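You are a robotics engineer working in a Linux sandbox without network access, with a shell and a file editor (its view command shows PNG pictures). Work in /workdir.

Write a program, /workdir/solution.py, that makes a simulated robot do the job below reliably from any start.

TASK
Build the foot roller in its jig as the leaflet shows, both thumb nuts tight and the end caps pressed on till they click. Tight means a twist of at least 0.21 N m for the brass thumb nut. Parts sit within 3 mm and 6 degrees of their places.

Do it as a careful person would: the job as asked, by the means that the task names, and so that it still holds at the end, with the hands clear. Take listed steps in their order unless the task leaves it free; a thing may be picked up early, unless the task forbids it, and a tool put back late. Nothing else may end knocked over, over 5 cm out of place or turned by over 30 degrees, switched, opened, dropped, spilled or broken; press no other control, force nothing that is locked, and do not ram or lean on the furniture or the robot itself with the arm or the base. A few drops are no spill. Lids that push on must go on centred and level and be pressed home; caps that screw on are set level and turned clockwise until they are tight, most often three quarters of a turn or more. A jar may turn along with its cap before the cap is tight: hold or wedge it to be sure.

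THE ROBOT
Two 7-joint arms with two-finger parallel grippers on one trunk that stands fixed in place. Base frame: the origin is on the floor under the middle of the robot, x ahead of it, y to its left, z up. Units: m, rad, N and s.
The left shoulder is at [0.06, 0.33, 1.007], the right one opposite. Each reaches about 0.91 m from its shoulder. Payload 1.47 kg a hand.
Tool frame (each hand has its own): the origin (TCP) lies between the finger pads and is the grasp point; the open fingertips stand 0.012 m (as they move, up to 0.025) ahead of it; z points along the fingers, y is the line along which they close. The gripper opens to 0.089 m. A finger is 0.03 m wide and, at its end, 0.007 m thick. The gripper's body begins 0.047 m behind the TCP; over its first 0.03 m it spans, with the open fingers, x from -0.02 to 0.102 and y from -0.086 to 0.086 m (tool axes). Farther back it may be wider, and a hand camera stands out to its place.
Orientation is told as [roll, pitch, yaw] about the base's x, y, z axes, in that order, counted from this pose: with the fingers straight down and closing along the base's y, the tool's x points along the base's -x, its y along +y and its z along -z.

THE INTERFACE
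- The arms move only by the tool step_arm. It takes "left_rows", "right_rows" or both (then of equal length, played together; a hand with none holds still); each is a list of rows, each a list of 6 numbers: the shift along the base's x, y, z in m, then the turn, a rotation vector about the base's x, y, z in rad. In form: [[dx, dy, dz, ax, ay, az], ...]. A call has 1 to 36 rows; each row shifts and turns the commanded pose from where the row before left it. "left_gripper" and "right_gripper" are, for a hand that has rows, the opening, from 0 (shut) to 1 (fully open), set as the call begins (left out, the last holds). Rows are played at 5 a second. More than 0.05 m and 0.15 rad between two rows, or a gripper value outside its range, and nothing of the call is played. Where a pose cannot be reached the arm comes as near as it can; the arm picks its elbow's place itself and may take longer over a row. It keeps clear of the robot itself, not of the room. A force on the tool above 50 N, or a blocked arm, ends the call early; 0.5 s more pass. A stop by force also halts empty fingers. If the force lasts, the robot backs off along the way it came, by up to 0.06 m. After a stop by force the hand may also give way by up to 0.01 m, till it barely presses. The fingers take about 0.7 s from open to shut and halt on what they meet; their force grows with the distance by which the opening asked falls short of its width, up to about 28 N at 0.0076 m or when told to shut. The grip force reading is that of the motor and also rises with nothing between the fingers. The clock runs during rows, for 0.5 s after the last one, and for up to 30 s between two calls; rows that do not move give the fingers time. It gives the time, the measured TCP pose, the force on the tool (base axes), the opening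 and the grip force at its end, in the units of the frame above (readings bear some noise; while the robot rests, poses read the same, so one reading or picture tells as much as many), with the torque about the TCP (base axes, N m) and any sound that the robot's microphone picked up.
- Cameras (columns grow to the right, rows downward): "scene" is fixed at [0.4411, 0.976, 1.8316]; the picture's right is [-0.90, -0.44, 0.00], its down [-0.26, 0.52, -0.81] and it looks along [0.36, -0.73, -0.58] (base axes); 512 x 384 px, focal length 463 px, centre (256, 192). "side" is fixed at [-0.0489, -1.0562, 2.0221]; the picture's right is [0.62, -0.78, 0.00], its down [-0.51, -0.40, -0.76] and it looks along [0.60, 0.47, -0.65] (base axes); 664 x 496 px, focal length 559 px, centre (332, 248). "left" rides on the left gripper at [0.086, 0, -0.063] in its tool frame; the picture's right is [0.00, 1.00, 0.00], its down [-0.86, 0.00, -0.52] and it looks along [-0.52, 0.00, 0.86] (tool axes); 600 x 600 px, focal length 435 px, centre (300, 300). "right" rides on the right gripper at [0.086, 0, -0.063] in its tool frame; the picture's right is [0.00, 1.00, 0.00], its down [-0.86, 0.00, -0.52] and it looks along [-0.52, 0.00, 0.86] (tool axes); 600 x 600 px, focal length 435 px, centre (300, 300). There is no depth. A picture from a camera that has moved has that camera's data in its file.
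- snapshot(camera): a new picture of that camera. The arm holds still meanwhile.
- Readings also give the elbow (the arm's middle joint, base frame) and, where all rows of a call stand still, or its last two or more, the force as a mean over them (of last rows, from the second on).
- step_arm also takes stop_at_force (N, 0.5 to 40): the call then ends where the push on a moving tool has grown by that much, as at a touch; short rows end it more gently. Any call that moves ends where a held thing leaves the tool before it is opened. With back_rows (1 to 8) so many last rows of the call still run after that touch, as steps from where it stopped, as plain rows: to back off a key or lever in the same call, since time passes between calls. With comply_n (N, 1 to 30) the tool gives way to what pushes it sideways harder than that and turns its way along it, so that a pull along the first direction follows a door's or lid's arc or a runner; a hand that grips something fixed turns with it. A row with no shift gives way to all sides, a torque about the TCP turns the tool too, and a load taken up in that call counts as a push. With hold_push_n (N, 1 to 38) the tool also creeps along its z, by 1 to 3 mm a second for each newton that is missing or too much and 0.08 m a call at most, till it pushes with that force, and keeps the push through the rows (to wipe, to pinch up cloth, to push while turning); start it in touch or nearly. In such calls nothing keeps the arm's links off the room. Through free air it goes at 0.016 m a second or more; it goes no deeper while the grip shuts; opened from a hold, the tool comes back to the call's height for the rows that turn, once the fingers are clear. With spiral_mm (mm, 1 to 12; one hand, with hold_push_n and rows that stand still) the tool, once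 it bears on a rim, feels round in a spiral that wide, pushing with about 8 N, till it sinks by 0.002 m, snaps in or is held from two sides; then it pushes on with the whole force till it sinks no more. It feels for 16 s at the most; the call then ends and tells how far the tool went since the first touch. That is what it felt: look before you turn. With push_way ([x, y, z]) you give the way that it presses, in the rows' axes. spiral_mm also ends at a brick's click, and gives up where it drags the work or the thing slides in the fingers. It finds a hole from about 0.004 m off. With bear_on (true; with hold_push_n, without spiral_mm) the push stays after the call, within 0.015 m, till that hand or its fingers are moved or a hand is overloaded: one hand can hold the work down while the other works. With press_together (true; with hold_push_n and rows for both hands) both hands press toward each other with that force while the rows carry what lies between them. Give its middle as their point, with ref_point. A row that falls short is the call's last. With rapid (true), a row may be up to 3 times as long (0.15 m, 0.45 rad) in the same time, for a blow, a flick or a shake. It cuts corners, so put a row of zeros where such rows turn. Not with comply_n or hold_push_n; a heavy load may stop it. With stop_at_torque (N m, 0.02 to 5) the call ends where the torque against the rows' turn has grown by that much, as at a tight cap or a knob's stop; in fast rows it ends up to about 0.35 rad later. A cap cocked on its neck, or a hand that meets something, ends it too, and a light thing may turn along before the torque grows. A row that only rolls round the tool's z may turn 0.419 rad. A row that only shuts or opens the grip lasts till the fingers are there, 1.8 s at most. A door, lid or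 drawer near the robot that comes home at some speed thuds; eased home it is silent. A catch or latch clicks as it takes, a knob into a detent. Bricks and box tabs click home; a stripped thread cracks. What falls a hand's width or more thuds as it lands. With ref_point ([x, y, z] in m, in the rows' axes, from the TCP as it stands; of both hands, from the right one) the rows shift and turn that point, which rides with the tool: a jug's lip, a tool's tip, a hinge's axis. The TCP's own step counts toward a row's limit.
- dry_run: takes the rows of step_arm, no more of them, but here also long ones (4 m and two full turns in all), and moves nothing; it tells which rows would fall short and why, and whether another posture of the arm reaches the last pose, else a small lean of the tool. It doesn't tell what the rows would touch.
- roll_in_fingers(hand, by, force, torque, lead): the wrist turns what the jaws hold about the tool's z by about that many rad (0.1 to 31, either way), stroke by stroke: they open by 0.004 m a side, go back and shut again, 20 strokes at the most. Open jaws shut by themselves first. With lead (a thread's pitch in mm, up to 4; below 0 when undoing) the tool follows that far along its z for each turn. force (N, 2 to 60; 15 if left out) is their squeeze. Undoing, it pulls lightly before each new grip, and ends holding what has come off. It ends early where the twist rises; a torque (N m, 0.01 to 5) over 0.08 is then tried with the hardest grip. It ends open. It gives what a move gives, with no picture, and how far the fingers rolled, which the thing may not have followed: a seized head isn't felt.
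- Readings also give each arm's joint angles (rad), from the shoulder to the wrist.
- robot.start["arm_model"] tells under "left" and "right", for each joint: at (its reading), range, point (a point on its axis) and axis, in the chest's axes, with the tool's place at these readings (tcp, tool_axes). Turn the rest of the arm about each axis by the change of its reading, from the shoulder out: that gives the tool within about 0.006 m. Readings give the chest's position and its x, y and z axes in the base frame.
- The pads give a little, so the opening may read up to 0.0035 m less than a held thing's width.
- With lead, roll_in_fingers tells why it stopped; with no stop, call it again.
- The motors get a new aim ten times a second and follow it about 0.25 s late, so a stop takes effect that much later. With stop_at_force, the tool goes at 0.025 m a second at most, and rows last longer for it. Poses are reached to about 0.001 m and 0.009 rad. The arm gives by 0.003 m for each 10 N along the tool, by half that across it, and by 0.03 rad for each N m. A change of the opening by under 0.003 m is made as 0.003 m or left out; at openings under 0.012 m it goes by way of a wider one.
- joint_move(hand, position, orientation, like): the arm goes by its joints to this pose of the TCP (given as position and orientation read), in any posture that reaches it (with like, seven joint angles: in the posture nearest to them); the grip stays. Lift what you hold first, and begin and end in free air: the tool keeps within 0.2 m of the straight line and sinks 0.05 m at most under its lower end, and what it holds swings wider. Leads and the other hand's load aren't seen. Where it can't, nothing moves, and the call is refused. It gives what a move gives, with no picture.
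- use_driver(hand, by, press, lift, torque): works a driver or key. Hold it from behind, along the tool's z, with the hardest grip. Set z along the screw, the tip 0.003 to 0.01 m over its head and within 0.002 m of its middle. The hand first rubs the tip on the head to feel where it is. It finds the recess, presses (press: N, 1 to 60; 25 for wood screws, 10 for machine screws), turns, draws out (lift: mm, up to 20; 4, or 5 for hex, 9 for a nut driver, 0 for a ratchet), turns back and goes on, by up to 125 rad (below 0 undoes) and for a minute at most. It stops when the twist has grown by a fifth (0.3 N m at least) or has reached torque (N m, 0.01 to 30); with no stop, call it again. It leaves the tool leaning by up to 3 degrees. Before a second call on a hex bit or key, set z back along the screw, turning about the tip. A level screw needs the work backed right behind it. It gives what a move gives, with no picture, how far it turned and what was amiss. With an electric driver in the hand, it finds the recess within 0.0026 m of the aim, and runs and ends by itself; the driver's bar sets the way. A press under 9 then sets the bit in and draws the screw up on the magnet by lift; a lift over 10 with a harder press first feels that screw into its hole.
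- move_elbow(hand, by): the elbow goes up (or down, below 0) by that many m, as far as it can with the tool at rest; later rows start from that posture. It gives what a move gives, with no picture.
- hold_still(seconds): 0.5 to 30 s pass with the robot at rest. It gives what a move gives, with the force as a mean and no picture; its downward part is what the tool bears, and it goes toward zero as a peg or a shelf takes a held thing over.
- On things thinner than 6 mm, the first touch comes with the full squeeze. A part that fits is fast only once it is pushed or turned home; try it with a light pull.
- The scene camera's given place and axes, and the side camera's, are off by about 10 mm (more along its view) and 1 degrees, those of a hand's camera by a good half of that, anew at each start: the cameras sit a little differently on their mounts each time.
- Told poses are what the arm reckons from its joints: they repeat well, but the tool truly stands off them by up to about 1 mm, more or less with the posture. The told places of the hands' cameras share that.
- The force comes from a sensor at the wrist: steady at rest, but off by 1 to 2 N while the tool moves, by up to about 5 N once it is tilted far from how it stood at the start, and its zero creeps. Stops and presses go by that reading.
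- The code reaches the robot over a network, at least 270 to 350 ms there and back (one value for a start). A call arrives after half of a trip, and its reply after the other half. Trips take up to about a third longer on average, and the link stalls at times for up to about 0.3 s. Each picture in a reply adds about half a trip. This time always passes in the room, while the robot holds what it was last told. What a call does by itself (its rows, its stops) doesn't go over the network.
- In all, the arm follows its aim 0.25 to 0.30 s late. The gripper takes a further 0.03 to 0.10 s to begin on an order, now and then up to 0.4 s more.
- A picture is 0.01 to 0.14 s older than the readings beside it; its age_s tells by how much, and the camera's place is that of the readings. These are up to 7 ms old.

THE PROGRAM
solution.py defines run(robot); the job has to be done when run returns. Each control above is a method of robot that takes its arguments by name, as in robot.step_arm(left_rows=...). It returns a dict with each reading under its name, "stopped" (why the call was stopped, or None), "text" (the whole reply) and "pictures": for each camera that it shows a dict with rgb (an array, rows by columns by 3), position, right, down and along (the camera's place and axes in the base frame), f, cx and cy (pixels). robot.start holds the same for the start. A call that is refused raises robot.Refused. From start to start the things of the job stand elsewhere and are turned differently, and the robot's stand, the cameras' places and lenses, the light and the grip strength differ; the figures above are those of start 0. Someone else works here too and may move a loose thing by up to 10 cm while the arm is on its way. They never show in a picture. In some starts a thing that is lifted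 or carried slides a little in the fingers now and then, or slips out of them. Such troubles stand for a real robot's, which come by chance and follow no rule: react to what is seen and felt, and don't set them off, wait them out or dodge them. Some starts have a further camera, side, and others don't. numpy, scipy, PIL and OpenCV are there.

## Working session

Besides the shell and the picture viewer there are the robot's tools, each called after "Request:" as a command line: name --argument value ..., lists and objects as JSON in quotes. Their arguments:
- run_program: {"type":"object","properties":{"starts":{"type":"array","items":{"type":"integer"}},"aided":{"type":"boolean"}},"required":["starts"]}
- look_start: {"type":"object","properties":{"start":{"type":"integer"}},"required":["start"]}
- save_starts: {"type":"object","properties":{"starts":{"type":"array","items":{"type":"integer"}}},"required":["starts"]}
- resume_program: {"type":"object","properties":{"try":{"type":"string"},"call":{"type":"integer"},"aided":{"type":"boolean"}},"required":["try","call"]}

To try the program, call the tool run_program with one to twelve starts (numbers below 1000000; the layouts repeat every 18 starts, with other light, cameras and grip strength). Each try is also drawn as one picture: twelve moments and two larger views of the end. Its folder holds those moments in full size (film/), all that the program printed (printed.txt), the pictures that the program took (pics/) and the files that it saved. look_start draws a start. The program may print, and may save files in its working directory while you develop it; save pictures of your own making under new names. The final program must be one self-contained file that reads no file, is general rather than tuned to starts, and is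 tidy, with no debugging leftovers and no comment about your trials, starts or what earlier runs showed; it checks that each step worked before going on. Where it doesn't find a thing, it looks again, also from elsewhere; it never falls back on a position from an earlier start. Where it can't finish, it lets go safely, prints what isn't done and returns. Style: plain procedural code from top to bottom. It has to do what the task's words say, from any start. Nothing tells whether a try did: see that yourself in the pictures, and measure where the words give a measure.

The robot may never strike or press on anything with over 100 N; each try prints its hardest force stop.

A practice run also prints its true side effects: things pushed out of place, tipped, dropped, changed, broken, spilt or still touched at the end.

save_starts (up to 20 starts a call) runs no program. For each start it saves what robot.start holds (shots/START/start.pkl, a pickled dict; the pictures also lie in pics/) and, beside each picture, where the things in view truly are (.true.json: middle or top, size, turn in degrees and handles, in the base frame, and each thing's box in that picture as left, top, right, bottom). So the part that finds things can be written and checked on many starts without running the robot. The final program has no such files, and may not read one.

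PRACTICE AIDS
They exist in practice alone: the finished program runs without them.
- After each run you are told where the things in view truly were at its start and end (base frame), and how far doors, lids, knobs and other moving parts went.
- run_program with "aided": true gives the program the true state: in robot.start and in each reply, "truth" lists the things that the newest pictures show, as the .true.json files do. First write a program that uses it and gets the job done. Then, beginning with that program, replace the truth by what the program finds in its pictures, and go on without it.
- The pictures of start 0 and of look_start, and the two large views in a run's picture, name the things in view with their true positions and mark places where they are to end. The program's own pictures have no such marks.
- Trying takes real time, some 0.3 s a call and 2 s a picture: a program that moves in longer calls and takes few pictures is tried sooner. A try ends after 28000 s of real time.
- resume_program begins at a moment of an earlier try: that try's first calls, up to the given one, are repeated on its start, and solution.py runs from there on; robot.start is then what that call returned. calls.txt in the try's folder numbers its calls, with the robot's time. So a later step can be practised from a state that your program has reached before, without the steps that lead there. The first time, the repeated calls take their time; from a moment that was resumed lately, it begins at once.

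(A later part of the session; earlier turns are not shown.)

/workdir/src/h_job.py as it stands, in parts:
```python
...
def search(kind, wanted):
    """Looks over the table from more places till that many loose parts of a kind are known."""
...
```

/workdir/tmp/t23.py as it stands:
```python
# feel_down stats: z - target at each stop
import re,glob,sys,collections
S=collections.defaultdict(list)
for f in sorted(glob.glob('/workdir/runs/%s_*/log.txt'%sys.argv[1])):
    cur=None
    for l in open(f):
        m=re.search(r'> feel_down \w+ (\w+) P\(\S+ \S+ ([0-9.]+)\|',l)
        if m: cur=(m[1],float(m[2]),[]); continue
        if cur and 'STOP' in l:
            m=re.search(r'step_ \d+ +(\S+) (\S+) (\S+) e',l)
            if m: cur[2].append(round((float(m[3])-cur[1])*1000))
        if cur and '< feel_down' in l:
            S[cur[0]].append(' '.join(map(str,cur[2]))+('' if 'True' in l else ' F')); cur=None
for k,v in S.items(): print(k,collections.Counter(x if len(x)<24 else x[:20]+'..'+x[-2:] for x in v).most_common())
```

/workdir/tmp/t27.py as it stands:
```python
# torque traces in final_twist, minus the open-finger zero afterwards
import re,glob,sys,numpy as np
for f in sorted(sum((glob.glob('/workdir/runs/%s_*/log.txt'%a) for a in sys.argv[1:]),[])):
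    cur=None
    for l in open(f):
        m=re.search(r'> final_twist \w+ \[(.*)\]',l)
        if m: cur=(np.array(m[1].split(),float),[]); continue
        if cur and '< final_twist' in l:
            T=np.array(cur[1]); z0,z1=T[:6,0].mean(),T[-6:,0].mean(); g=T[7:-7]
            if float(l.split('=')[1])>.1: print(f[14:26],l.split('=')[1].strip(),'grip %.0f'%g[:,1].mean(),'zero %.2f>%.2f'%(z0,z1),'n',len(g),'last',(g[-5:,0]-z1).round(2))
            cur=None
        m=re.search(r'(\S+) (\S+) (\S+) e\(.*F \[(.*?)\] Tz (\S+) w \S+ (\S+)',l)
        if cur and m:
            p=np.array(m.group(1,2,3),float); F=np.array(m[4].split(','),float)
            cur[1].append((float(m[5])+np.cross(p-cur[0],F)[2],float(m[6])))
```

Request:
run_program --starts '[117,118,7,120,121,122,123,124,125,129,131,134]' --aided true

```text
start 117: the program ran to its end; ended at 1489 s after 747 calls; force stops 0; side effects: none; picture: runs/022_start117/film.png
truly, at the start (base frame, m): ribbed roller middle [0.575, 0.202, 0.768], turned -123.0 degrees; studded roller middle [0.682, 0.209, 0.768], turned 22.0 degrees; studded roller middle [0.628, -0.541, 0.768], turned -90.0 degrees; ribbed roller middle [0.602, -0.002, 0.768], turned -90.0 degrees; studded roller middle [0.628, -0.399, 0.768], turned -90.0 degrees; jade roller middle [0.602, 0.14, 0.768], turned -90.0 degrees; jade roller middle [0.678, 0.069, 0.768], turned -90.0 degrees; studded roller middle [0.612, -0.629, 0.768], turned 175.0 degrees; ribbed roller middle [0.743, 0.081, 0.759], turned -93.0 degrees; studded roller middle [0.628, -0.47, 0.768], turned -90.0 degrees; studded roller middle [0.602, 0.069, 0.768], turned -90.0 degrees; ribbed roller middle [0.706, -0.013, 0.768], turned 54.0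 degrees; side bar middle [0.71, -0.505, 0.757], turned -90.0 degrees; brass thumb nut middle [0.558, -0.399, 0.758], turned 90.0 degrees; black end cap middle [0.558, -0.541, 0.757], turned 90.0 degrees; brass thumb nut middle [0.558, -0.47, 0.758], turned 90.0 degrees
truly, at the end (base frame, m): ribbed roller middle [0.68, -0.27, 0.863], turned 138.0 degrees; studded roller middle [0.681, -0.178, 0.863], turned -22.0 degrees; studded roller middle [0.68, -0.27, 0.825], turned -117.0 degrees; ribbed roller middle [0.68, -0.27, 0.787], turned -142.0 degrees; studded roller middle [0.681, -0.177, 0.787], turned -61.0 degrees; jade roller middle [0.681, -0.223, 0.825], turned -128.0 degrees; jade roller middle [0.681, -0.177, 0.825], turned -68.0 degrees; studded roller middle [0.681, -0.224, 0.863], turned -90.0 degrees; ribbed roller middle [0.681, -0.132, 0.863], turned -139.0 degrees; studded roller middle [0.68, -0.223, 0.787], turned 27.0 degrees; studded roller middle [0.681, -0.132, 0.825], turned -77.0 degrees; ribbed roller middle [0.681, -0.132, 0.787], turned 81.0 degrees; side bar middle [0.681, -0.201, 0.893], turned -91.0 degrees; brass thumb nut middle [0.681, -0.132, 0.91], turned 99.0 degrees; black end cap middle [0.681, -0.178, 0.909], turned 123.0 degrees; brass thumb nut middle [0.68, -0.27, 0.91], turned 102.0 degrees
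The foot roller is built.
t=1488 pics=110

start 118: the program ran to its end; ended at 1546 s after 730 calls; force stops 0; side effects: none; picture: runs/022_start118/film.png
truly, at the start (base frame, m): ribbed roller middle [0.615, 0.411, 0.768], turned -96.0 degrees; studded roller middle [0.684, 0.333, 0.768], turned -96.0 degrees; studded roller middle [0.625, -0.329, 0.768], turned 60.0 degrees; ribbed roller middle [0.595, 0.199, 0.768], turned -96.0 degrees; studded roller middle [0.628, -0.199, 0.768], turned -90.0 degrees; jade roller middle [0.618, 0.352, 0.768], turned 97.0 degrees; jade roller middle [0.748, 0.254, 0.759], turned -74.0 degrees; studded roller middle [0.614, -0.401, 0.768], turned 176.0 degrees; ribbed roller middle [0.703, 0.414, 0.768], turned 26.0 degrees; studded roller middle [0.628, -0.27, 0.768], turned -90.0 degrees; studded roller middle [0.602, 0.27, 0.768], turned -96.0 degrees; ribbed roller middle [0.671, 0.192, 0.768], turned -96.0 degrees; side bar middle [0.71, -0.305, 0.757], turned -90.0 degrees; brass thumb nut middle [0.558, -0.199, 0.758], turned 90.0 degrees; black end cap middle [0.558, -0.341, 0.757], turned 90.0 degrees; brass thumb nut middle [0.558, -0.27, 0.758], turned 90.0 degrees
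truly, at the end (base frame, m): ribbed roller middle [0.681, -0.069, 0.863], turned -149.0 degrees; studded roller middle [0.68, 0.023, 0.863], turned -156.0 degrees; studded roller middle [0.681, -0.069, 0.825], turned 134.0 degrees; ribbed roller middle [0.681, -0.069, 0.787], turned -126.0 degrees; studded roller middle [0.68, 0.023, 0.787], turned -91.0 degrees; jade roller middle [0.681, -0.022, 0.825], turned 84.0 degrees; jade roller middle [0.68, 0.023, 0.825], turned -125.0 degrees; studded roller middle [0.681, -0.023, 0.863], turned -121.0 degrees; ribbed roller middle [0.681, 0.069, 0.863], turned 21.0 degrees; studded roller middle [0.681, -0.023, 0.787], turned -76.0 degrees; studded roller middle [0.681, 0.069, 0.825], turned -99.0 degrees; ribbed roller middle [0.681, 0.069, 0.787], turned -95.0 degrees; side bar middle [0.681, 0.001, 0.893], turned -91.0 degrees; brass thumb nut middle [0.681, 0.069, 0.91], turned 112.0 degrees; black end cap middle [0.681, 0.023, 0.909], turned 129.0 degrees; brass thumb nut middle [0.681, -0.069, 0.91], turned 94.0 degrees
The foot roller is built.
t=1545 pics=112

start 7: the program ran to its end; ended at 1486 s after 738 calls; force stops 0; side effects: none; picture: runs/022_start7/film.png
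truly, at the start (base frame, m): ribbed roller middle [0.553, 0.303, 0.768], turned -92.0 degrees; studded roller middle [0.627, 0.23, 0.768], turned -92.0 degrees; studded roller middle [0.578, -0.441, 0.768], turned -90.0 degrees; ribbed roller middle [0.546, 0.09, 0.768], turned -92.0 degrees; studded roller middle [0.578, -0.299, 0.768], turned -90.0 degrees; jade roller middle [0.551, 0.232, 0.768], turned -92.0 degrees; jade roller middle [0.728, 0.168, 0.759], turned -107.0 degrees; studded roller middle [0.562, -0.503, 0.768], turned 13.0 degrees; ribbed roller middle [0.629, 0.301, 0.768], turned -92.0 degrees; studded roller middle [0.578, -0.37, 0.768], turned -90.0 degrees; studded roller middle [0.548, 0.161, 0.768], turned -92.0 degrees; ribbed roller middle [0.622, 0.088, 0.768], turned -92.0 degrees; side bar middle [0.66, -0.405, 0.757], turned -90.0 degrees; brass thumb nut middle [0.508, -0.299, 0.758], turned 90.0 degrees; black end cap middle [0.508, -0.441, 0.757], turned 90.0 degrees; brass thumb nut middle [0.508, -0.37, 0.758], turned 90.0 degrees
truly, at the end (base frame, m): ribbed roller middle [0.63, -0.17, 0.863], turned -121.0 degrees; studded roller middle [0.63, -0.077, 0.863], turned -145.0 degrees; studded roller middle [0.63, -0.169, 0.825], turned -77.0 degrees; ribbed roller middle [0.63, -0.169, 0.787], turned -116.0 degrees; studded roller middle [0.63, -0.077, 0.787], turned -59.0 degrees; jade roller middle [0.631, -0.123, 0.825], turned -119.0 degrees; jade roller middle [0.63, -0.077, 0.825], turned -154.0 degrees; studded roller middle [0.631, -0.124, 0.863], turned 90.0 degrees; ribbed roller middle [0.63, -0.031, 0.863], turned 172.0 degrees; studded roller middle [0.63, -0.124, 0.787], turned -22.0 degrees; studded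 roller middle [0.63, -0.032, 0.825], turned -99.0 degrees; ribbed roller middle [0.631, -0.032, 0.787], turned -81.0 degrees; side bar middle [0.629, -0.1, 0.893], turned -91.0 degrees; brass thumb nut middle [0.631, -0.031, 0.91], turned 113.0 degrees; brass thumb nut middle [0.63, -0.169, 0.91], turned 106.0 degrees; side bar board middle [0.59, -0.405, 0.744], turned -90.0 degrees
The foot roller is built.
t=1485 pics=115

start 120: the program ran to its end; ended at 1446 s after 700 calls; force stops 0; side effects: none; picture: runs/022_start120/film.png
truly, at the start (base frame, m): ribbed roller middle [0.746, 0.253, 0.759], turned -117.0 degrees; studded roller middle [0.67, 0.278, 0.768], turned -91.0 degrees; studded roller middle [0.628, -0.391, 0.768], turned -90.0 degrees; ribbed roller middle [0.591, 0.137, 0.768], turned -91.0 degrees; studded roller middle [0.628, -0.249, 0.768], turned -90.0 degrees; jade roller middle [0.594, 0.279, 0.768], turned -91.0 degrees; jade roller middle [0.655, 0.211, 0.768], turned 84.0 degrees; studded roller middle [0.628, -0.462, 0.768], turned -90.0 degrees; ribbed roller middle [0.573, 0.335, 0.768], turned -15.0 degrees; studded roller middle [0.628, -0.32, 0.768], turned -90.0 degrees; studded roller middle [0.733, 0.371, 0.759], turned 170.0 degrees; ribbed roller middle [0.667, 0.136, 0.768], turned -91.0 degrees; side bar middle [0.71, -0.355, 0.757], turned -90.0 degrees; brass thumb nut middle [0.558, -0.249, 0.758], turned 90.0 degrees; black end cap middle [0.558, -0.391, 0.757], turned 90.0 degrees; brass thumb nut middle [0.558, -0.32, 0.758], turned 90.0 degrees
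truly, at the end (base frame, m): ribbed roller middle [0.681, 0.019, 0.863], turned -173.0 degrees; studded roller middle [0.681, 0.02, 0.825], turned 179.0 degrees; studded roller middle [0.68, -0.119, 0.825], turned -59.0 degrees; ribbed roller middle [0.68, -0.119, 0.787], turned -125.0 degrees; studded roller middle [0.681, -0.027, 0.787], turned -74.0 degrees; jade roller middle [0.68, -0.073, 0.825], turned -115.0 degrees; jade roller middle [0.681, -0.026, 0.825], turned 31.0 degrees; studded roller middle [0.681, -0.073, 0.863], turned -25.0 degrees; ribbed roller middle [0.68, -0.119, 0.863], turned -71.0 degrees; studded roller middle [0.681, -0.073, 0.787], turned -52.0 degrees; studded roller middle [0.681, -0.026, 0.863], turned 119.0 degrees; ribbed roller middle [0.681, 0.019, 0.787], turned -92.0 degrees; side bar middle [0.68, -0.049, 0.893], turned -90.0 degrees; brass thumb nut middle [0.681, 0.019, 0.91], turned 93.0 degrees; black end cap middle [0.681, -0.027, 0.909], turned 126.0 degrees; brass thumb nut middle [0.68, -0.119, 0.91], turned 77.0 degrees
The foot roller is built.
t=1446 pics=105

start 121: the program ran to its end; ended at 1720 s after 840 calls; force stops 0; side effects: none; picture: runs/022_start121/film.png
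truly, at the start (base frame, m): ribbed roller middle [0.615, 0.353, 0.768], turned -93.0 degrees; studded roller middle [0.714, 0.277, 0.768], turned -91.0 degrees; studded roller middle [0.628, -0.391, 0.768], turned -90.0 degrees; ribbed roller middle [0.604, 0.141, 0.768], turned -93.0 degrees; studded roller middle [0.628, -0.249, 0.768], turned -90.0 degrees; jade roller middle [0.611, 0.283, 0.768], turned -93.0 degrees; jade roller middle [0.703, 0.211, 0.768], turned 110.0 degrees; studded roller middle [0.628, -0.462, 0.768], turned -90.0 degrees; ribbed roller middle [0.713, 0.338, 0.768], turned 55.0 degrees; studded roller middle [0.628, -0.32, 0.768], turned -90.0 degrees; studded roller middle [0.607, 0.212, 0.768], turned -93.0 degrees; ribbed roller middle [0.679, 0.137, 0.768], turned -93.0 degrees; side bar middle [0.71, -0.355, 0.757], turned -90.0 degrees; brass thumb nut middle [0.558, -0.249, 0.758], turned 90.0 degrees; black end cap middle [0.558, -0.391, 0.757], turned 90.0 degrees; brass thumb nut middle [0.558, -0.32, 0.758], turned 90.0 degrees
truly, at the end (base frame, m): ribbed roller middle [0.679, -0.119, 0.863], turned 136.0 degrees; studded roller middle [0.68, -0.027, 0.863], turned -142.0 degrees; studded roller middle [0.679, -0.119, 0.825], turned -68.0 degrees; ribbed roller middle [0.679, -0.119, 0.787], turned -116.0 degrees; studded roller middle [0.68, -0.028, 0.787], turned -57.0 degrees; jade roller middle [0.679, -0.074, 0.825], turned -136.0 degrees; jade roller middle [0.68, -0.028, 0.825], turned 118.0 degrees; studded roller middle [0.679, -0.073, 0.863], turned -11.0 degrees; ribbed roller middle [0.68, 0.018, 0.863], turned -61.0 degrees; studded roller middle [0.68, -0.074, 0.787], turned -71.0 degrees; studded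 roller middle [0.68, 0.018, 0.825], turned -104.0 degrees; ribbed roller middle [0.68, 0.018, 0.787], turned -77.0 degrees; side bar middle [0.679, -0.051, 0.893], turned -90.0 degrees; brass thumb nut middle [0.68, 0.019, 0.91], turned 102.0 degrees; black end cap middle [0.68, -0.027, 0.909], turned 131.0 degrees; brass thumb nut middle [0.68, -0.119, 0.91], turned 86.0 degrees
The foot roller is built.
t=1720 pics=144

start 122: the program ran to its end; ended at 1388 s after 689 calls; force stops 0; side effects: none; picture: runs/022_start122/film.png
truly, at the start (base frame, m): ribbed roller middle [0.459, 0.303, 0.764], turned -171.0 degrees; studded roller middle [0.604, 0.238, 0.768], turned 159.0 degrees; studded roller middle [0.505, -0.438, 0.768], turned -117.0 degrees; ribbed roller middle [0.51, 0.098, 0.768], turned -90.0 degrees; studded roller middle [0.528, -0.299, 0.768], turned -90.0 degrees; jade roller middle [0.532, 0.281, 0.768], turned -36.0 degrees; jade roller middle [0.614, 0.167, 0.768], turned 47.0 degrees; studded roller middle [0.515, -0.584, 0.759], turned -173.0 degrees; ribbed roller middle [0.62, 0.322, 0.768], turned -75.0 degrees; studded roller middle [0.528, -0.37, 0.768], turned -90.0 degrees; studded roller middle [0.51, 0.169, 0.768], turned -90.0 degrees; ribbed roller middle [0.586, 0.098, 0.768], turned -90.0 degrees; side bar middle [0.614, -0.464, 0.757], turned -106.0 degrees; brass thumb nut middle [0.458, -0.299, 0.758], turned 90.0 degrees; black end cap middle [0.437, -0.421, 0.757], turned 111.0 degrees; brass thumb nut middle [0.458, -0.37, 0.758], turned 90.0 degrees
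truly, at the end (base frame, m): ribbed roller middle [0.58, -0.032, 0.863], turned 173.0 degrees; studded roller middle [0.58, -0.078, 0.863], turned 103.0 degrees; studded roller middle [0.58, -0.17, 0.825], turned -45.0 degrees; ribbed roller middle [0.58, -0.169, 0.787], turned -92.0 degrees; studded roller middle [0.58, -0.078, 0.787], turned -104.0 degrees; jade roller middle [0.58, -0.123, 0.825], turned -100.0 degrees; jade roller middle [0.58, -0.078, 0.825], turned 12.0 degrees; studded roller middle [0.58, -0.123, 0.863], turned -68.0 degrees; ribbed roller middle [0.58, -0.17, 0.863], turned -117.0 degrees; studded roller middle [0.58, -0.124, 0.787], turned -51.0 degrees; studded roller middle [0.58, -0.031, 0.825], turned -109.0 degrees; ribbed roller middle [0.58, -0.031, 0.787], turned -99.0 degrees; side bar middle [0.58, -0.101, 0.893], turned -90.0 degrees; brass thumb nut middle [0.58, -0.032, 0.91], turned 108.0 degrees; brass thumb nut middle [0.58, -0.17, 0.91], turned 98.0 degrees; side bar board middle [0.54, -0.405, 0.744], turned -90.0 degrees
The foot roller is built.
t=1388 pics=104

start 123: the program ran to its end; ended at 1536 s after 754 calls; force stops 0; side effects: none; picture: runs/022_start123/film.png
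truly, at the start (base frame, m): ribbed roller middle [0.652, 0.361, 0.768], turned -90.0 degrees; studded roller middle [0.746, 0.29, 0.768], turned -12.0 degrees; studded roller middle [0.678, -0.391, 0.768], turned -90.0 degrees; ribbed roller middle [0.652, 0.148, 0.768], turned -90.0 degrees; studded roller middle [0.678, -0.249, 0.768], turned -90.0 degrees; jade roller middle [0.662, 0.294, 0.768], turned -19.0 degrees; jade roller middle [0.715, 0.209, 0.768], turned 167.0 degrees; studded roller middle [0.678, -0.462, 0.768], turned -90.0 degrees; ribbed roller middle [0.728, 0.361, 0.768], turned -90.0 degrees; studded roller middle [0.678, -0.32, 0.768], turned -90.0 degrees; studded roller middle [0.652, 0.219, 0.768], turned -90.0 degrees; ribbed roller middle [0.728, 0.148, 0.768], turned -90.0 degrees; side bar middle [0.774, -0.331, 0.757], turned 104.0 degrees; brass thumb nut middle [0.608, -0.249, 0.758], turned 90.0 degrees; black end cap middle [0.608, -0.391, 0.757], turned 90.0 degrees; brass thumb nut middle [0.608, -0.32, 0.758], turned 90.0 degrees
truly, at the end (base frame, m): ribbed roller middle [0.729, -0.119, 0.863], turned -147.0 degrees; studded roller middle [0.73, -0.027, 0.863], turned -72.0 degrees; studded roller middle [0.729, -0.12, 0.825], turned -54.0 degrees; ribbed roller middle [0.73, -0.12, 0.787], turned -76.0 degrees; studded roller middle [0.73, -0.027, 0.787], turned -65.0 degrees; jade roller middle [0.73, -0.073, 0.825], turned -33.0 degrees; jade roller middle [0.73, -0.028, 0.825], turned 121.0 degrees; studded roller middle [0.731, -0.073, 0.863], turned -11.0 degrees; ribbed roller middle [0.731, 0.019, 0.863], turned -131.0 degrees; studded roller middle [0.731, -0.074, 0.787], turned -20.0 degrees; studded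 roller middle [0.731, 0.019, 0.825], turned -143.0 degrees; ribbed roller middle [0.731, 0.018, 0.787], turned -88.0 degrees; side bar middle [0.73, -0.051, 0.893], turned -90.0 degrees; brass thumb nut middle [0.73, 0.019, 0.91], turned 131.0 degrees; black end cap middle [0.73, -0.027, 0.909], turned 122.0 degrees; brass thumb nut middle [0.73, -0.119, 0.91], turned 95.0 degrees
The foot roller is built.
t=1535 pics=122

start 124: the program ran to its end; ended at 1445 s after 717 calls; force stops 0; side effects: none; picture: runs/022_start124/film.png
truly, at the start (base frame, m): ribbed roller middle [0.552, 0.261, 0.768], turned -90.0 degrees; studded roller middle [0.706, 0.173, 0.759], turned 85.0 degrees; studded roller middle [0.578, -0.491, 0.768], turned -90.0 degrees; ribbed roller middle [0.552, 0.048, 0.768], turned -90.0 degrees; studded roller middle [0.578, -0.349, 0.768], turned -90.0 degrees; jade roller middle [0.552, 0.19, 0.768], turned -90.0 degrees; jade roller middle [0.628, 0.119, 0.768], turned -90.0 degrees; studded roller middle [0.578, -0.562, 0.768], turned -90.0 degrees; ribbed roller middle [0.628, 0.261, 0.768], turned -90.0 degrees; studded roller middle [0.578, -0.42, 0.768], turned -90.0 degrees; studded roller middle [0.552, 0.119, 0.768], turned -90.0 degrees; ribbed roller middle [0.628, 0.048, 0.768], turned -90.0 degrees; side bar middle [0.66, -0.455, 0.757], turned -90.0 degrees; brass thumb nut middle [0.508, -0.349, 0.758], turned 90.0 degrees; black end cap middle [0.5, -0.521, 0.757], turned -157.0 degrees; brass thumb nut middle [0.508, -0.42, 0.758], turned 90.0 degrees
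truly, at the end (base frame, m): ribbed roller middle [0.63, -0.219, 0.863], turned -135.0 degrees; studded roller middle [0.63, -0.127, 0.863], turned -14.0 degrees; studded roller middle [0.63, -0.22, 0.825], turned 14.0 degrees; ribbed roller middle [0.63, -0.219, 0.787], turned -79.0 degrees; studded roller middle [0.63, -0.128, 0.787], turned -77.0 degrees; jade roller middle [0.63, -0.174, 0.825], turned -102.0 degrees; jade roller middle [0.63, -0.128, 0.825], turned -142.0 degrees; studded roller middle [0.63, -0.173, 0.863], turned -8.0 degrees; ribbed roller middle [0.63, -0.082, 0.863], turned -146.0 degrees; studded roller middle [0.63, -0.174, 0.787], turned -55.0 degrees; studded roller middle [0.63, -0.081, 0.825], turned -110.0 degrees; ribbed roller middle [0.63, -0.082, 0.787], turned -94.0 degrees; side bar middle [0.629, -0.15, 0.893], turned -90.0 degrees; brass thumb nut middle [0.63, -0.082, 0.91], turned 114.0 degrees; black end cap middle [0.63, -0.128, 0.909], turned -87.0 degrees; brass thumb nut middle [0.63, -0.22, 0.91], turned 126.0 degrees
The foot roller is built.
t=1445 pics=104

start 125: the program ran to its end; ended at 1578 s after 754 calls; force stops 0; side effects: none; picture: runs/022_start125/film.png
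truly, at the start (base frame, m): ribbed roller middle [0.58, 0.348, 0.768], turned 107.0 degrees; studded roller middle [0.685, 0.293, 0.768], turned -36.0 degrees; studded roller middle [0.628, -0.391, 0.768], turned -90.0 degrees; ribbed roller middle [0.599, 0.143, 0.768], turned -89.0 degrees; studded roller middle [0.628, -0.249, 0.768], turned -90.0 degrees; jade roller middle [0.596, 0.285, 0.768], turned -89.0 degrees; jade roller middle [0.709, 0.202, 0.768], turned 92.0 degrees; studded roller middle [0.614, -0.535, 0.759], turned -2.0 degrees; ribbed roller middle [0.683, 0.361, 0.768], turned 2.0 degrees; studded roller middle [0.628, -0.32, 0.768], turned -90.0 degrees; studded roller middle [0.598, 0.214, 0.768], turned -89.0 degrees; ribbed roller middle [0.675, 0.145, 0.768], turned -89.0 degrees; side bar middle [0.71, -0.355, 0.757], turned -90.0 degrees; brass thumb nut middle [0.558, -0.249, 0.758], turned 90.0 degrees; black end cap middle [0.558, -0.391, 0.757], turned 90.0 degrees; brass thumb nut middle [0.558, -0.32, 0.758], turned 90.0 degrees
truly, at the end (base frame, m): ribbed roller middle [0.681, -0.118, 0.863], turned 58.0 degrees; studded roller middle [0.68, -0.026, 0.863], turned -92.0 degrees; studded roller middle [0.681, -0.118, 0.825], turned -23.0 degrees; ribbed roller middle [0.681, -0.118, 0.787], turned -84.0 degrees; studded roller middle [0.68, -0.026, 0.787], turned -67.0 degrees; jade roller middle [0.68, -0.072, 0.825], turned -108.0 degrees; jade roller middle [0.68, -0.026, 0.825], turned 42.0 degrees; studded roller middle [0.68, -0.072, 0.863], turned -167.0 degrees; ribbed roller middle [0.68, 0.02, 0.863], turned -109.0 degrees; studded roller middle [0.681, -0.072, 0.787], turned -12.0 degrees; studded roller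 middle [0.68, 0.02, 0.825], turned -105.0 degrees; ribbed roller middle [0.679, 0.02, 0.787], turned -91.0 degrees; side bar middle [0.68, -0.048, 0.893], turned -90.0 degrees; brass thumb nut middle [0.68, 0.02, 0.91], turned 84.0 degrees; black end cap middle [0.68, -0.026, 0.909], turned 125.0 degrees; brass thumb nut middle [0.681, -0.118, 0.91], turned 101.0 degrees
The foot roller is built.
t=1578 pics=118

start 129: the program ran to its end; ended at 1445 s after 710 calls; force stops 0; side effects: none; picture: runs/022_start129/film.png
truly, at the start (base frame, m): ribbed roller middle [0.592, 0.27, 0.768], turned -88.0 degrees; studded roller middle [0.673, 0.119, 0.768], turned 32.0 degrees; studded roller middle [0.628, -0.491, 0.768], turned -90.0 degrees; ribbed roller middle [0.6, 0.057, 0.768], turned -88.0 degrees; studded roller middle [0.628, -0.349, 0.768], turned -90.0 degrees; jade roller middle [0.531, 0.194, 0.759], turned -108.0 degrees; jade roller middle [0.745, 0.132, 0.759], turned 151.0 degrees; studded roller middle [0.628, -0.562, 0.768], turned -90.0 degrees; ribbed roller middle [0.665, 0.203, 0.768], turned 42.0 degrees; studded roller middle [0.628, -0.42, 0.768], turned -90.0 degrees; studded roller middle [0.597, 0.128, 0.768], turned -88.0 degrees; ribbed roller middle [0.691, 0.048, 0.768], turned 136.0 degrees; side bar middle [0.702, -0.564, 0.757], turned -82.0 degrees; brass thumb nut middle [0.558, -0.349, 0.758], turned 90.0 degrees; black end cap middle [0.558, -0.491, 0.757], turned 90.0 degrees; brass thumb nut middle [0.558, -0.42, 0.758], turned 90.0 degrees
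truly, at the end (base frame, m): ribbed roller middle [0.681, -0.22, 0.863], turned -83.0 degrees; studded roller middle [0.68, -0.081, 0.825], turned 38.0 degrees; studded roller middle [0.681, -0.219, 0.825], turned -57.0 degrees; ribbed roller middle [0.681, -0.219, 0.787], turned -81.0 degrees; studded roller middle [0.68, -0.127, 0.787], turned -21.0 degrees; jade roller middle [0.68, -0.174, 0.825], turned 110.0 degrees; jade roller middle [0.68, -0.127, 0.825], turned 105.0 degrees; studded roller middle [0.68, -0.173, 0.863], turned -9.0 degrees; ribbed roller middle [0.68, -0.081, 0.863], turned -11.0 degrees; studded roller middle [0.68, -0.173, 0.787], turned 32.0 degrees; studded roller middle [0.68, -0.127, 0.863], turned -133.0 degrees; ribbed roller middle [0.68, -0.082, 0.787], turned 161.0 degrees; side bar middle [0.68, -0.15, 0.893], turned -90.0 degrees; brass thumb nut middle [0.68, -0.081, 0.91], turned 91.0 degrees; black end cap middle [0.68, -0.127, 0.909], turned 125.0 degrees; brass thumb nut middle [0.68, -0.219, 0.91], turned 104.0 degrees
The foot roller is built.
t=1445 pics=104

start 131: the program ran to its end; ended at 1403 s after 708 calls; force stops 0; side effects: none; picture: runs/022_start131/film.png
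truly, at the start (base frame, m): ribbed roller middle [0.662, 0.411, 0.768], turned -93.0 degrees; studded roller middle [0.786, 0.285, 0.763], turned 98.0 degrees; studded roller middle [0.678, -0.351, 0.768], turned -21.0 degrees; ribbed roller middle [0.649, 0.198, 0.768], turned -93.0 degrees; studded roller middle [0.678, -0.199, 0.768], turned -90.0 degrees; jade roller middle [0.658, 0.34, 0.768], turned -93.0 degrees; jade roller middle [0.729, 0.264, 0.768], turned -93.0 degrees; studded roller middle [0.66, -0.444, 0.768], turned 174.0 degrees; ribbed roller middle [0.749, 0.35, 0.768], turned 132.0 degrees; studded roller middle [0.678, -0.27, 0.768], turned -90.0 degrees; studded roller middle [0.653, 0.269, 0.768], turned -93.0 degrees; ribbed roller middle [0.725, 0.193, 0.768], turned -93.0 degrees; side bar middle [0.76, -0.305, 0.757], turned -90.0 degrees; brass thumb nut middle [0.608, -0.199, 0.758], turned 90.0 degrees; black end cap middle [0.608, -0.341, 0.757], turned 90.0 degrees; brass thumb nut middle [0.608, -0.27, 0.758], turned 90.0 degrees
truly, at the end (base frame, m): ribbed roller middle [0.729, -0.068, 0.863], turned -151.0 degrees; studded roller middle [0.729, 0.023, 0.863], turned 56.0 degrees; studded roller middle [0.73, -0.069, 0.825], turned 43.0 degrees; ribbed roller middle [0.729, -0.069, 0.787], turned -154.0 degrees; studded roller middle [0.73, 0.024, 0.787], turned -75.0 degrees; jade roller middle [0.729, -0.023, 0.825], turned -118.0 degrees; jade roller middle [0.73, 0.024, 0.825], turned -158.0 degrees; studded roller middle [0.73, -0.023, 0.863], turned -124.0 degrees; ribbed roller middle [0.729, 0.069, 0.863], turned 81.0 degrees; studded roller middle [0.73, -0.023, 0.787], turned -40.0 degrees; studded roller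 middle [0.729, 0.069, 0.825], turned -108.0 degrees; ribbed roller middle [0.729, 0.069, 0.787], turned -116.0 degrees; side bar middle [0.73, 0.0, 0.893], turned -90.0 degrees; brass thumb nut middle [0.729, 0.069, 0.91], turned 88.0 degrees; black end cap middle [0.73, 0.023, 0.909], turned 121.0 degrees; brass thumb nut middle [0.73, -0.069, 0.91], turned 106.0 degrees
The foot roller is built.
t=1402 pics=110

start 134: the program ran to its end; ended at 1575 s after 750 calls; force stops 0; side effects: none; picture: runs/022_start134/film.png
truly, at the start (base frame, m): ribbed roller middle [0.652, 0.307, 0.768], turned -92.0 degrees; studded roller middle [0.806, 0.206, 0.759], turned 79.0 degrees; studded roller middle [0.678, -0.441, 0.768], turned -90.0 degrees; ribbed roller middle [0.645, 0.094, 0.768], turned -92.0 degrees; studded roller middle [0.678, -0.299, 0.768], turned -90.0 degrees; jade roller middle [0.65, 0.236, 0.768], turned -92.0 degrees; jade roller middle [0.723, 0.163, 0.768], turned -92.0 degrees; studded roller middle [0.672, -0.585, 0.759], turned -7.0 degrees; ribbed roller middle [0.728, 0.305, 0.768], turned -92.0 degrees; studded roller middle [0.678, -0.37, 0.768], turned -90.0 degrees; studded roller middle [0.647, 0.165, 0.768], turned -92.0 degrees; ribbed roller middle [0.743, 0.085, 0.768], turned -128.0 degrees; side bar middle [0.76, -0.405, 0.757], turned -90.0 degrees; brass thumb nut middle [0.608, -0.299, 0.758], turned 90.0 degrees; black end cap middle [0.608, -0.441, 0.757], turned 90.0 degrees; brass thumb nut middle [0.608, -0.37, 0.758], turned 90.0 degrees
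truly, at the end (base frame, m): ribbed roller middle [0.73, -0.169, 0.863], turned -157.0 degrees; studded roller middle [0.729, -0.077, 0.863], turned 57.0 degrees; studded roller middle [0.73, -0.169, 0.825], turned -19.0 degrees; ribbed roller middle [0.729, -0.168, 0.787], turned -81.0 degrees; studded roller middle [0.73, -0.077, 0.787], turned -67.0 degrees; jade roller middle [0.73, -0.123, 0.825], turned -176.0 degrees; jade roller middle [0.729, -0.076, 0.825], turned -131.0 degrees; studded roller middle [0.73, -0.123, 0.863], turned 1.0 degrees; ribbed roller middle [0.729, -0.031, 0.863], turned -150.0 degrees; studded roller middle [0.73, -0.122, 0.787], turned 29.0 degrees; studded roller middle [0.729, -0.031, 0.825], turned -106.0 degrees; ribbed roller middle [0.73, -0.031, 0.787], turned -161.0 degrees; side bar middle [0.729, -0.1, 0.893], turned -90.0 degrees; brass thumb nut middle [0.73, -0.031, 0.91], turned 87.0 degrees; black end cap middle [0.73, -0.077, 0.909], turned 121.0 degrees; brass thumb nut middle [0.73, -0.169, 0.91], turned 98.0 degrees
The foot roller is built.
t=1575 pics=116
```

```bash
cd /workdir && cp -r src tmp/src_rev6 && python tmp/t27.py 022 | cut -c1-120; for r in runs/022_*; do echo -n "$r snaps $(grep -c 'snap' $r/log.txt) other: "; grep -o 'heard: .*' $r/log.txt | grep -v snap | sort | uniq -c | tr '\n' ' '; echo; done; python tmp/t23.py 022 | tail -30 | cut -c1-200
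```

```text
022_start117 0.3556 grip 28 zero 0.01>-0.01 n 27 last [0.16 0.22 0.34 0.34 0.39]
022_start117 0.2938 grip 28 zero 0.00>-0.00 n 15 last [0.21 0.16 0.26 0.29 0.32]
022_start118 0.2873 grip 28 zero 0.01>0.02 n 5 last [0.2  0.25 0.25 0.25 0.35]
022_start118 0.2931 grip 28 zero 0.02>0.02 n 8 last [-0.    0.24  0.29  0.25  0.35]
022_start120 0.3471 grip 26 zero 0.02>0.00 n 3 last [0.35 0.37 0.33]
022_start120 0.2873 grip 26 zero 0.01>0.04 n 18 last [0.05 0.19 0.32 0.22 0.32]
022_start121 0.3343 grip 28 zero -0.00>-0.03 n 9 last [0.23 0.32 0.23 0.37 0.42]
022_start121 0.3053 grip 28 zero -0.05>-0.06 n 11 last [-0.01  0.13  0.22  0.33  0.36]
022_start122 0.3086 grip 28 zero -0.02>-0.02 n 4 last [0.11 0.2  0.31 0.41]
022_start122 0.2822 grip 28 zero -0.03>-0.02 n 3 last [0.24 0.34 0.26]
022_start123 0.2756 grip 28 zero 0.01>0.05 n 11 last [-0.03  0.1   0.2   0.24  0.38]
022_start123 0.3648 grip 28 zero 0.10>0.08 n 4 last [0.14 0.3  0.33 0.48]
022_start124 0.3044 grip 28 zero 0.08>0.07 n 20 last [0.13 0.19 0.3  0.26 0.35]
022_start124 0.3199 grip 28 zero 0.06>0.04 n 4 last [0.21 0.26 0.36 0.36]
022_start125 0.2895 grip 28 zero -0.01>-0.02 n 8 last [0.27 0.19 0.24 0.24 0.4 ]
022_start125 0.3424 grip 28 zero -0.05>-0.04 n 3 last [0.29 0.36 0.37]
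022_start129 0.2899 grip 26 zero 0.01>0.01 n 10 last [0.03 0.1  0.26 0.26 0.35]
022_start129 0.2883 grip 26 zero -0.01>-0.02 n 18 last [0.04 0.16 0.24 0.28 0.34]
022_start131 0.2884 grip 28 zero -0.05>-0.03 n 8 last [0.12 0.17 0.22 0.31 0.34]
022_start131 0.3153 grip 28 zero -0.03>-0.00 n 3 last [0.31 0.29 0.32]
022_start134 0.3156 grip 24 zero -0.02>-0.03 n 14 last [0.06 0.14 0.28 0.29 0.38]
022_start134 0.3433 grip 24 zero -0.01>-0.02 n 3 last [0.39 0.37 0.27]
022_start7/l 0.2776 grip 28 zero -0.04>0.01 n 4 last [0.16 0.27 0.2  0.33]
022_start7/l 0.3204 grip 28 zero -0.03>-0.08 n 20 last [0.08 0.32 0.34 0.3  0.34]
runs/022_start117 snaps 2 other:       1 heard: thud 
runs/022_start118 snaps 2 other:       1 heard: thud 
runs/022_start120 snaps 2 other:       2 heard: thud 
runs/022_start121 snaps 2 other:       2 heard: thud 
runs/022_start122 snaps 2 other:       2 heard: thud 
runs/022_start123 snaps 2 other: 
runs/022_start124 snaps 2 other: 
runs/022_start125 snaps 2 other: 
runs/022_start129 snaps 2 other:       1 heard: thud 
runs/022_start131 snaps 2 other: 
runs/022_start134 snaps 2 other:       2 heard: thud 
runs/022_start7 snaps 2 other:       2 heard: thud 
ribbed [('', 39), ('6', 5), ('6 6 6 6 7 8 7', 1), ('6 6', 1), ('7 6 7', 1), ('7', 1)]
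studded [('', 56), ('6', 10), ('7', 4), ('6 7 7', 1), ('7 7 8', 1)]
jade [('', 19), ('6', 2), ('5', 2), ('6 6', 1)]
bar [('0', 12)]
nut [('1', 13), ('0', 5), ('5 1', 3), ('2', 1), ('6 2', 1), ('-1', 1)]
cap [('0', 11), ('1', 9), ('5 8 5 0', 1), ('5 7 5 8 1', 1), ('6 1', 1), ('6 7 1', 1)]
```

```bash
cd /workdir && python tmp/sumlog.py runs/022_start* | cut -c1-260 | head -70; df -h /workdir | tail -1
```

```text
117 twists 0.35 0.29 | ribbed3@178(44s) thud; ribbed3@553(108s) insp0 lay; nut0@707(329s) ; nut3@1036(303s) 
118 twists 0.28 0.29 | ribbed0@38(53s) thud; ribbed3@191(74s) pick0 ex0; jade1@313(86s) lay; nut0@752(315s) ; nut3@1067(315s) 
120 twists 0.34 0.28 | studded1@80(45s) thud; studded2@125(45s) thud; nut0@664(305s) ; nut3@969(328s) 
121 twists 0.33 0.30 | studded1@83(46s) thud; jade2@325(107s) SLIP carry0 insp0 search; studded2@592(89s) insp0 lay; ribbed3@682(108s) SLIP carry0 insp0 search; bar0@790(124s) SLIP thud carry0 insp0 search SLIP carry0 insp0 search; nut0@915(318s) ; nut3@1233(3
122 twists 0.30 0.28 | ribbed0@33(43s) thud; ribbed3@176(47s) thud
123 twists 0.27 0.36 | studded2@142(82s) SLIP carry0 insp0 search; ribbed0@466(107s) SLIP carry0 insp0 search; nut0@769(310s) ; nut3@1079(307s) 
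124 twists 0.30 0.31 | studded1@484(48s) rods0; nut0@681(310s) 
125 twists 0.28 0.34 | nut0@694(426s) SLIP carry0 insp0 search SLIP carry0 insp0 search; nut3@1121(305s) 
129 twists 0.28 0.28 | ribbed0@33(54s) thud; nut0@674(304s) ; nut3@978(320s) 
131 twists 0.28 0.31 | studded2@137(66s) pick0 ex0; nut0@676(301s) 
134 twists 0.31 0.34 | studded1@124(49s) thud; studded2@174(45s) thud; studded1@514(85s) lay; studded2@599(48s) rods0; bar0@699(87s) lay; nut0@786(331s) ; nut3@1118(302s) 
7 twists 0.27 0.32 | ribbed0@34(43s) thud; ribbed3@165(54s) plan0 plan0 thud; jade2@323(57s) plan0 plan0; ribbed0@435(58s) plan0 plan0; studded1@493(54s) plan0 plan0; ribbed3@597(57s) plan0 plan0; nut0@704(304s) ; nut3@1008(325s) 
/dev/vda        252G  6.2G   75G   8% /
```

```bash
cd /workdir && python tmp/t23.py 020 | tail -6 | cut -c1-200; grep -c thud runs/020_*/log.txt | cut -d: -f2 | tr '\n' ' '; echo; for r in 022_start120 022_start122 022_start129; do grep -B5 -m2 "thud" runs/$r/log.txt | cut -c1-190; done
```

```text
ribbed [('', 23), ('6', 9), ('7', 7), ('8', 2), ('5', 2), ('6 6 7', 1), ('7 6 6 7 7 7 7', 1), ('9', 1), ('6 4 5 4 6 6 6', 1), ('6 7 8', 1)]
studded [('', 34), ('6', 13), ('5', 9), ('7', 7), ('4', 4), ('7 7 7', 1), ('4 5 5', 1), ('6 6 6', 1), ('6 5 6 5 6 6 6', 1), ('7 7 8', 1)]
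jade [('', 18), ('6', 3), ('7', 1), ('10', 1), ('8', 1)]
bar [('-1', 7), ('0', 3), ('1', 2)]
nut [('0', 6), ('-1', 6), ('4 0', 5), ('1', 4), ('2', 2), ('3 0', 1), ('32', 1)]
cap [('0', 21), ('6 0', 2), ('1', 1)]
1 0 0 3 1 1 4 0 4 1 0 0 
 106.8       > feel_down right studded P(0.6789 -0.0290 0.9142|z 0.26 0.45 -0.85|x 0.43 0.74 0.52) ((0,0,0),(-0.0012,1.47e-19,0),(-0.0006,0.001039,0),(-0.0006,-0.001039,0))
 109.7         . #56 r step_ 6  0.6786 -0.0288 0.9603 e(-0.3 0.2 -0.9) F [-0.6, 0.0, -0.5] Tz -0.02 w 0.04 26.3 
 115.8         . #57 r step_ 26  0.6786 -0.0292 0.9111 e(-0.3 -0.2 -0.1) F [0.1, 0.4, 0.1] Tz 0.0 w 0.04 26.2 [ 0.4  0.5  0.   1.6  0.6  0.6 -1.1] 
 115.8       < feel_down = True
 118.1       . #58 r step_ 7  0.6788 -0.0288 0.8850 e(-0.1 0.2 -0.4) F [-0.1, 0.0, 0.2] Tz -0.01 w 0.04 25.8 
 120.0       . #59 r step_ 1 g0.0480 0.6786 -0.0288 0.8853 e(-0.3 0.2 -0.1) F [-0.2, -0.1, 0.2] Tz 0.0 w 0.0481 0.0  || heard: thud
--
 152.8       > feel_down right studded P(0.6785 -0.0748 0.9143|z 0.26 0.45 -0.85|x 0.43 0.74 0.52) ((0,0,0),(-0.0012,1.47e-19,0),(-0.0006,0.001039,0),(-0.0006,-0.001039,0))
 155.6         . #78 r step_ 6  0.6781 -0.0749 0.9617 e(-0.4 -0.1 0.4) F [-0.5, 0.2, 0.0] Tz -0.02 w 0.0396 25.7 
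 161.8         . #79 r step_ 26  0.6786 -0.0747 0.9115 e(0.1 0.1 0.2) F [-0.4, 0.3, -0.3] Tz -0.03 w 0.0396 25.9 [ 0.1  0.5  0.3  1.7  0.4  0.6 -1.1] 
 161.8       < feel_down = True
 163.7       . #80 r step_ 5  0.6784 -0.0745 0.8940 e(-0.1 0.3 0.6) F [-0.2, -0.2, -0.8] Tz 0.0 w 0.0396 25.9 
 165.0       . #81 r step_ 1 g0.0480 0.6784 -0.0745 0.8939 e(-0.1 0.3 0.5) F [-0.1, 0.1, -0.7] Tz 0.01 w 0.0477 0.0  || heard: thud
  59.7       > feel_down right ribbed P(0.5786 -0.0324 0.9139|z 0.37 0.37 -0.85|x 0.60 0.60 0.52) ((0,0,0),(-0.0012,1.47e-19,0),(-0.0006,0.001039,0),(-0.0006,-0.001039,0))
  62.3         . #35 r step_ 6  0.5782 -0.0322 0.9604 e(-0.4 0.2 -0.5) F [-0.1, -0.3, 0.0] Tz 0.0 w 0.0397 28.1 
  68.3         . #36 r step_ 26  0.5784 -0.0322 0.9108 e(-0.2 0.2 -0.1) F [0.1, 0.0, -0.2] Tz -0.01 w 0.0397 27.8 [ 0.9  0.2 -0.4  2.1  0.7  0.3 -0.9] 
  68.3       < feel_down = True
  70.2       . #37 r step_ 5  0.5784 -0.0320 0.8914 e(-0.2 0.4 0.4) F [0.2, -0.3, -0.1] Tz 0.0 w 0.0397 28.2 
  71.4       . #38 r step_ 1 g0.0480 0.5783 -0.0320 0.8913 e(-0.3 0.4 0.3) F [-0.1, -0.1, 0.0] Tz 0.0 w 0.0483 0.1  || heard: thud
--
 207.5       > feel_down left ribbed P(0.5782 -0.1671 0.9137|z 0.37 -0.37 -0.85|x 0.60 -0.60 0.52) ((0,0,0),(-0.0012,1.47e-19,0),(-0.0006,0.001039,0),(-0.0006,-0.001039,0))
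 210.0         . #104 l step_ 6  0.5790 -0.1666 0.9606 e(0.8 0.5 -0.1) F [-0.3, -0.1, -0.5] Tz 0.02 w 0.04 27.9 
 216.1         . #105 l step_ 26  0.5787 -0.1673 0.9104 e(0.5 -0.2 -0.3) F [-0.2, -0.2, -0.6] Tz 0.0 w 0.04 27.6 [ 0.8  0.6 -0.1  1.6  0.1  0.4 -0.1] 
 216.1       < feel_down = True
 217.5       . #106 l step_ 3  0.5787 -0.1672 0.9004 e(0.5 -0.1 -0.4) F [-0.1, -0.3, -0.3] Tz 0.01 w 0.04 27.9 
 218.8       . #107 l step_ 1 g0.0480 0.5788 -0.1672 0.9009 e(0.6 -0.1 0.1) F [-0.2, -0.1, -0.1] Tz 0.0 w 0.048 0.0  || heard: thud
  70.7       > feel_down right ribbed P(0.6790 -0.0824 0.9142|z 0.37 0.37 -0.85|x 0.60 0.60 0.52) ((0,0,0),(-0.0012,1.47e-19,0),(-0.0006,0.001039,0),(-0.0006,-0.001039,0))
  73.4         . #37 r step_ 6  0.6784 -0.0818 0.9608 e(-0.6 0.6 -0.4) F [0.3, 0.3, -0.4] Tz -0.01 w 0.0392 25.6 
  79.5         . #38 r step_ 26  0.6793 -0.0823 0.9116 e(0.3 0.1 0.4) F [0.2, 0.0, -0.2] Tz 0.01 w 0.0392 25.6 [ 0.1  0.4  0.3  1.8  0.3  0.4 -0.7] 
  79.5       < feel_down = True
  81.4       . #39 r step_ 5  0.6785 -0.0822 0.8914 e(-0.5 0.2 0.0) F [0.5, 0.0, -0.4] Tz -0.01 w 0.0392 25.3 
  82.7       . #40 r step_ 1 g0.0480 0.6784 -0.0821 0.8913 e(-0.6 0.3 -0.1) F [0.2, 0.3, -0.2] Tz -0.01 w 0.0481 0.0  || heard: thud
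```

```bash
cd /workdir && cat > tmp/t39.py <<'E'
import re,glob,sys,numpy as np
from collections import defaultdict
D=defaultdict(list); R=defaultdict(list)
for f in sum([glob.glob(f'/workdir/runs/{p}_*/log.txt') for p in sys.argv[1:]],[]):
    cur=None
    for l in open(f):
        m=re.search(r'> build_in (\w+) (\d) ([\d.]+)',l)
        if m: z=float(m.group(3)); kind=m.group(1)
        m=re.search(r'> feel_down \w+ (ribbed|studded|jade) P\(\S+ \S+ ([\d.]+)\|z \S+ \S+ (\S+)\|',l)
        if m: cur=(float(m.group(2)),round(float(np.arccos(-float(m.group(3))))*10)/10); stops=0
        if cur and 'STOP' in l: stops+=1
        m=re.search(r'g0.0480 \S+ \S+ ([\d.]+)',l)
        if m and cur:
            R[cur[1]].append(stops>0)
            if z<.8: D[cur[1]].append('%d%s'%(round((0.895+float(m.group(1))-cur[0]-z)*1000),'T'*('thud' in l)))
            cur=None
for t in sorted(D): print(t,sorted(D[t],key=lambda s:int(s.strip('T'))))
for t in sorted(R): print(t,len(R[t]),np.mean(R[t]).round(2))
E
python tmp/t39.py 022 020 | tr -d "',"; python tmp/t39.py 022 | tail -9
```

```text
0.4 [73 78 81]
0.5 [72]
0.6 [56 56 56 56 57 57 57 60 60 60 60 62 77T 77 77 77 78 78 78 79T 79 79 79T 80 80T 80T 80 81 81 81 81 81 81 82 82 82 82T 82 82 82 83T 83 84T 84 85 85T 85 85T 85T 85 85T 85 85 85T 85 86 86 86 86 86 88T 88 88 88T 88 89 90T 90T 90 90T 95T 95T 96 98T 98 98 105T 105]
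0.7 [49 56 84 91 92 92T 93 93 99 100T 105T 105 106 115]
0.4 6 0.33
0.5 4 0.75
0.6 208 0.37
0.7 49 0.29
0.8 4 0.25
0.9 2 0.0
1.0 10 0.5
1.1 3 0.0
1.4 2 0.0
0.4 4 0.25
0.5 1 1.0
0.6 106 0.21
0.7 23 0.17
0.8 3 0.33
0.9 1 0.0
1.0 4 0.5
1.1 1 0.0
1.4 1 0.0
```

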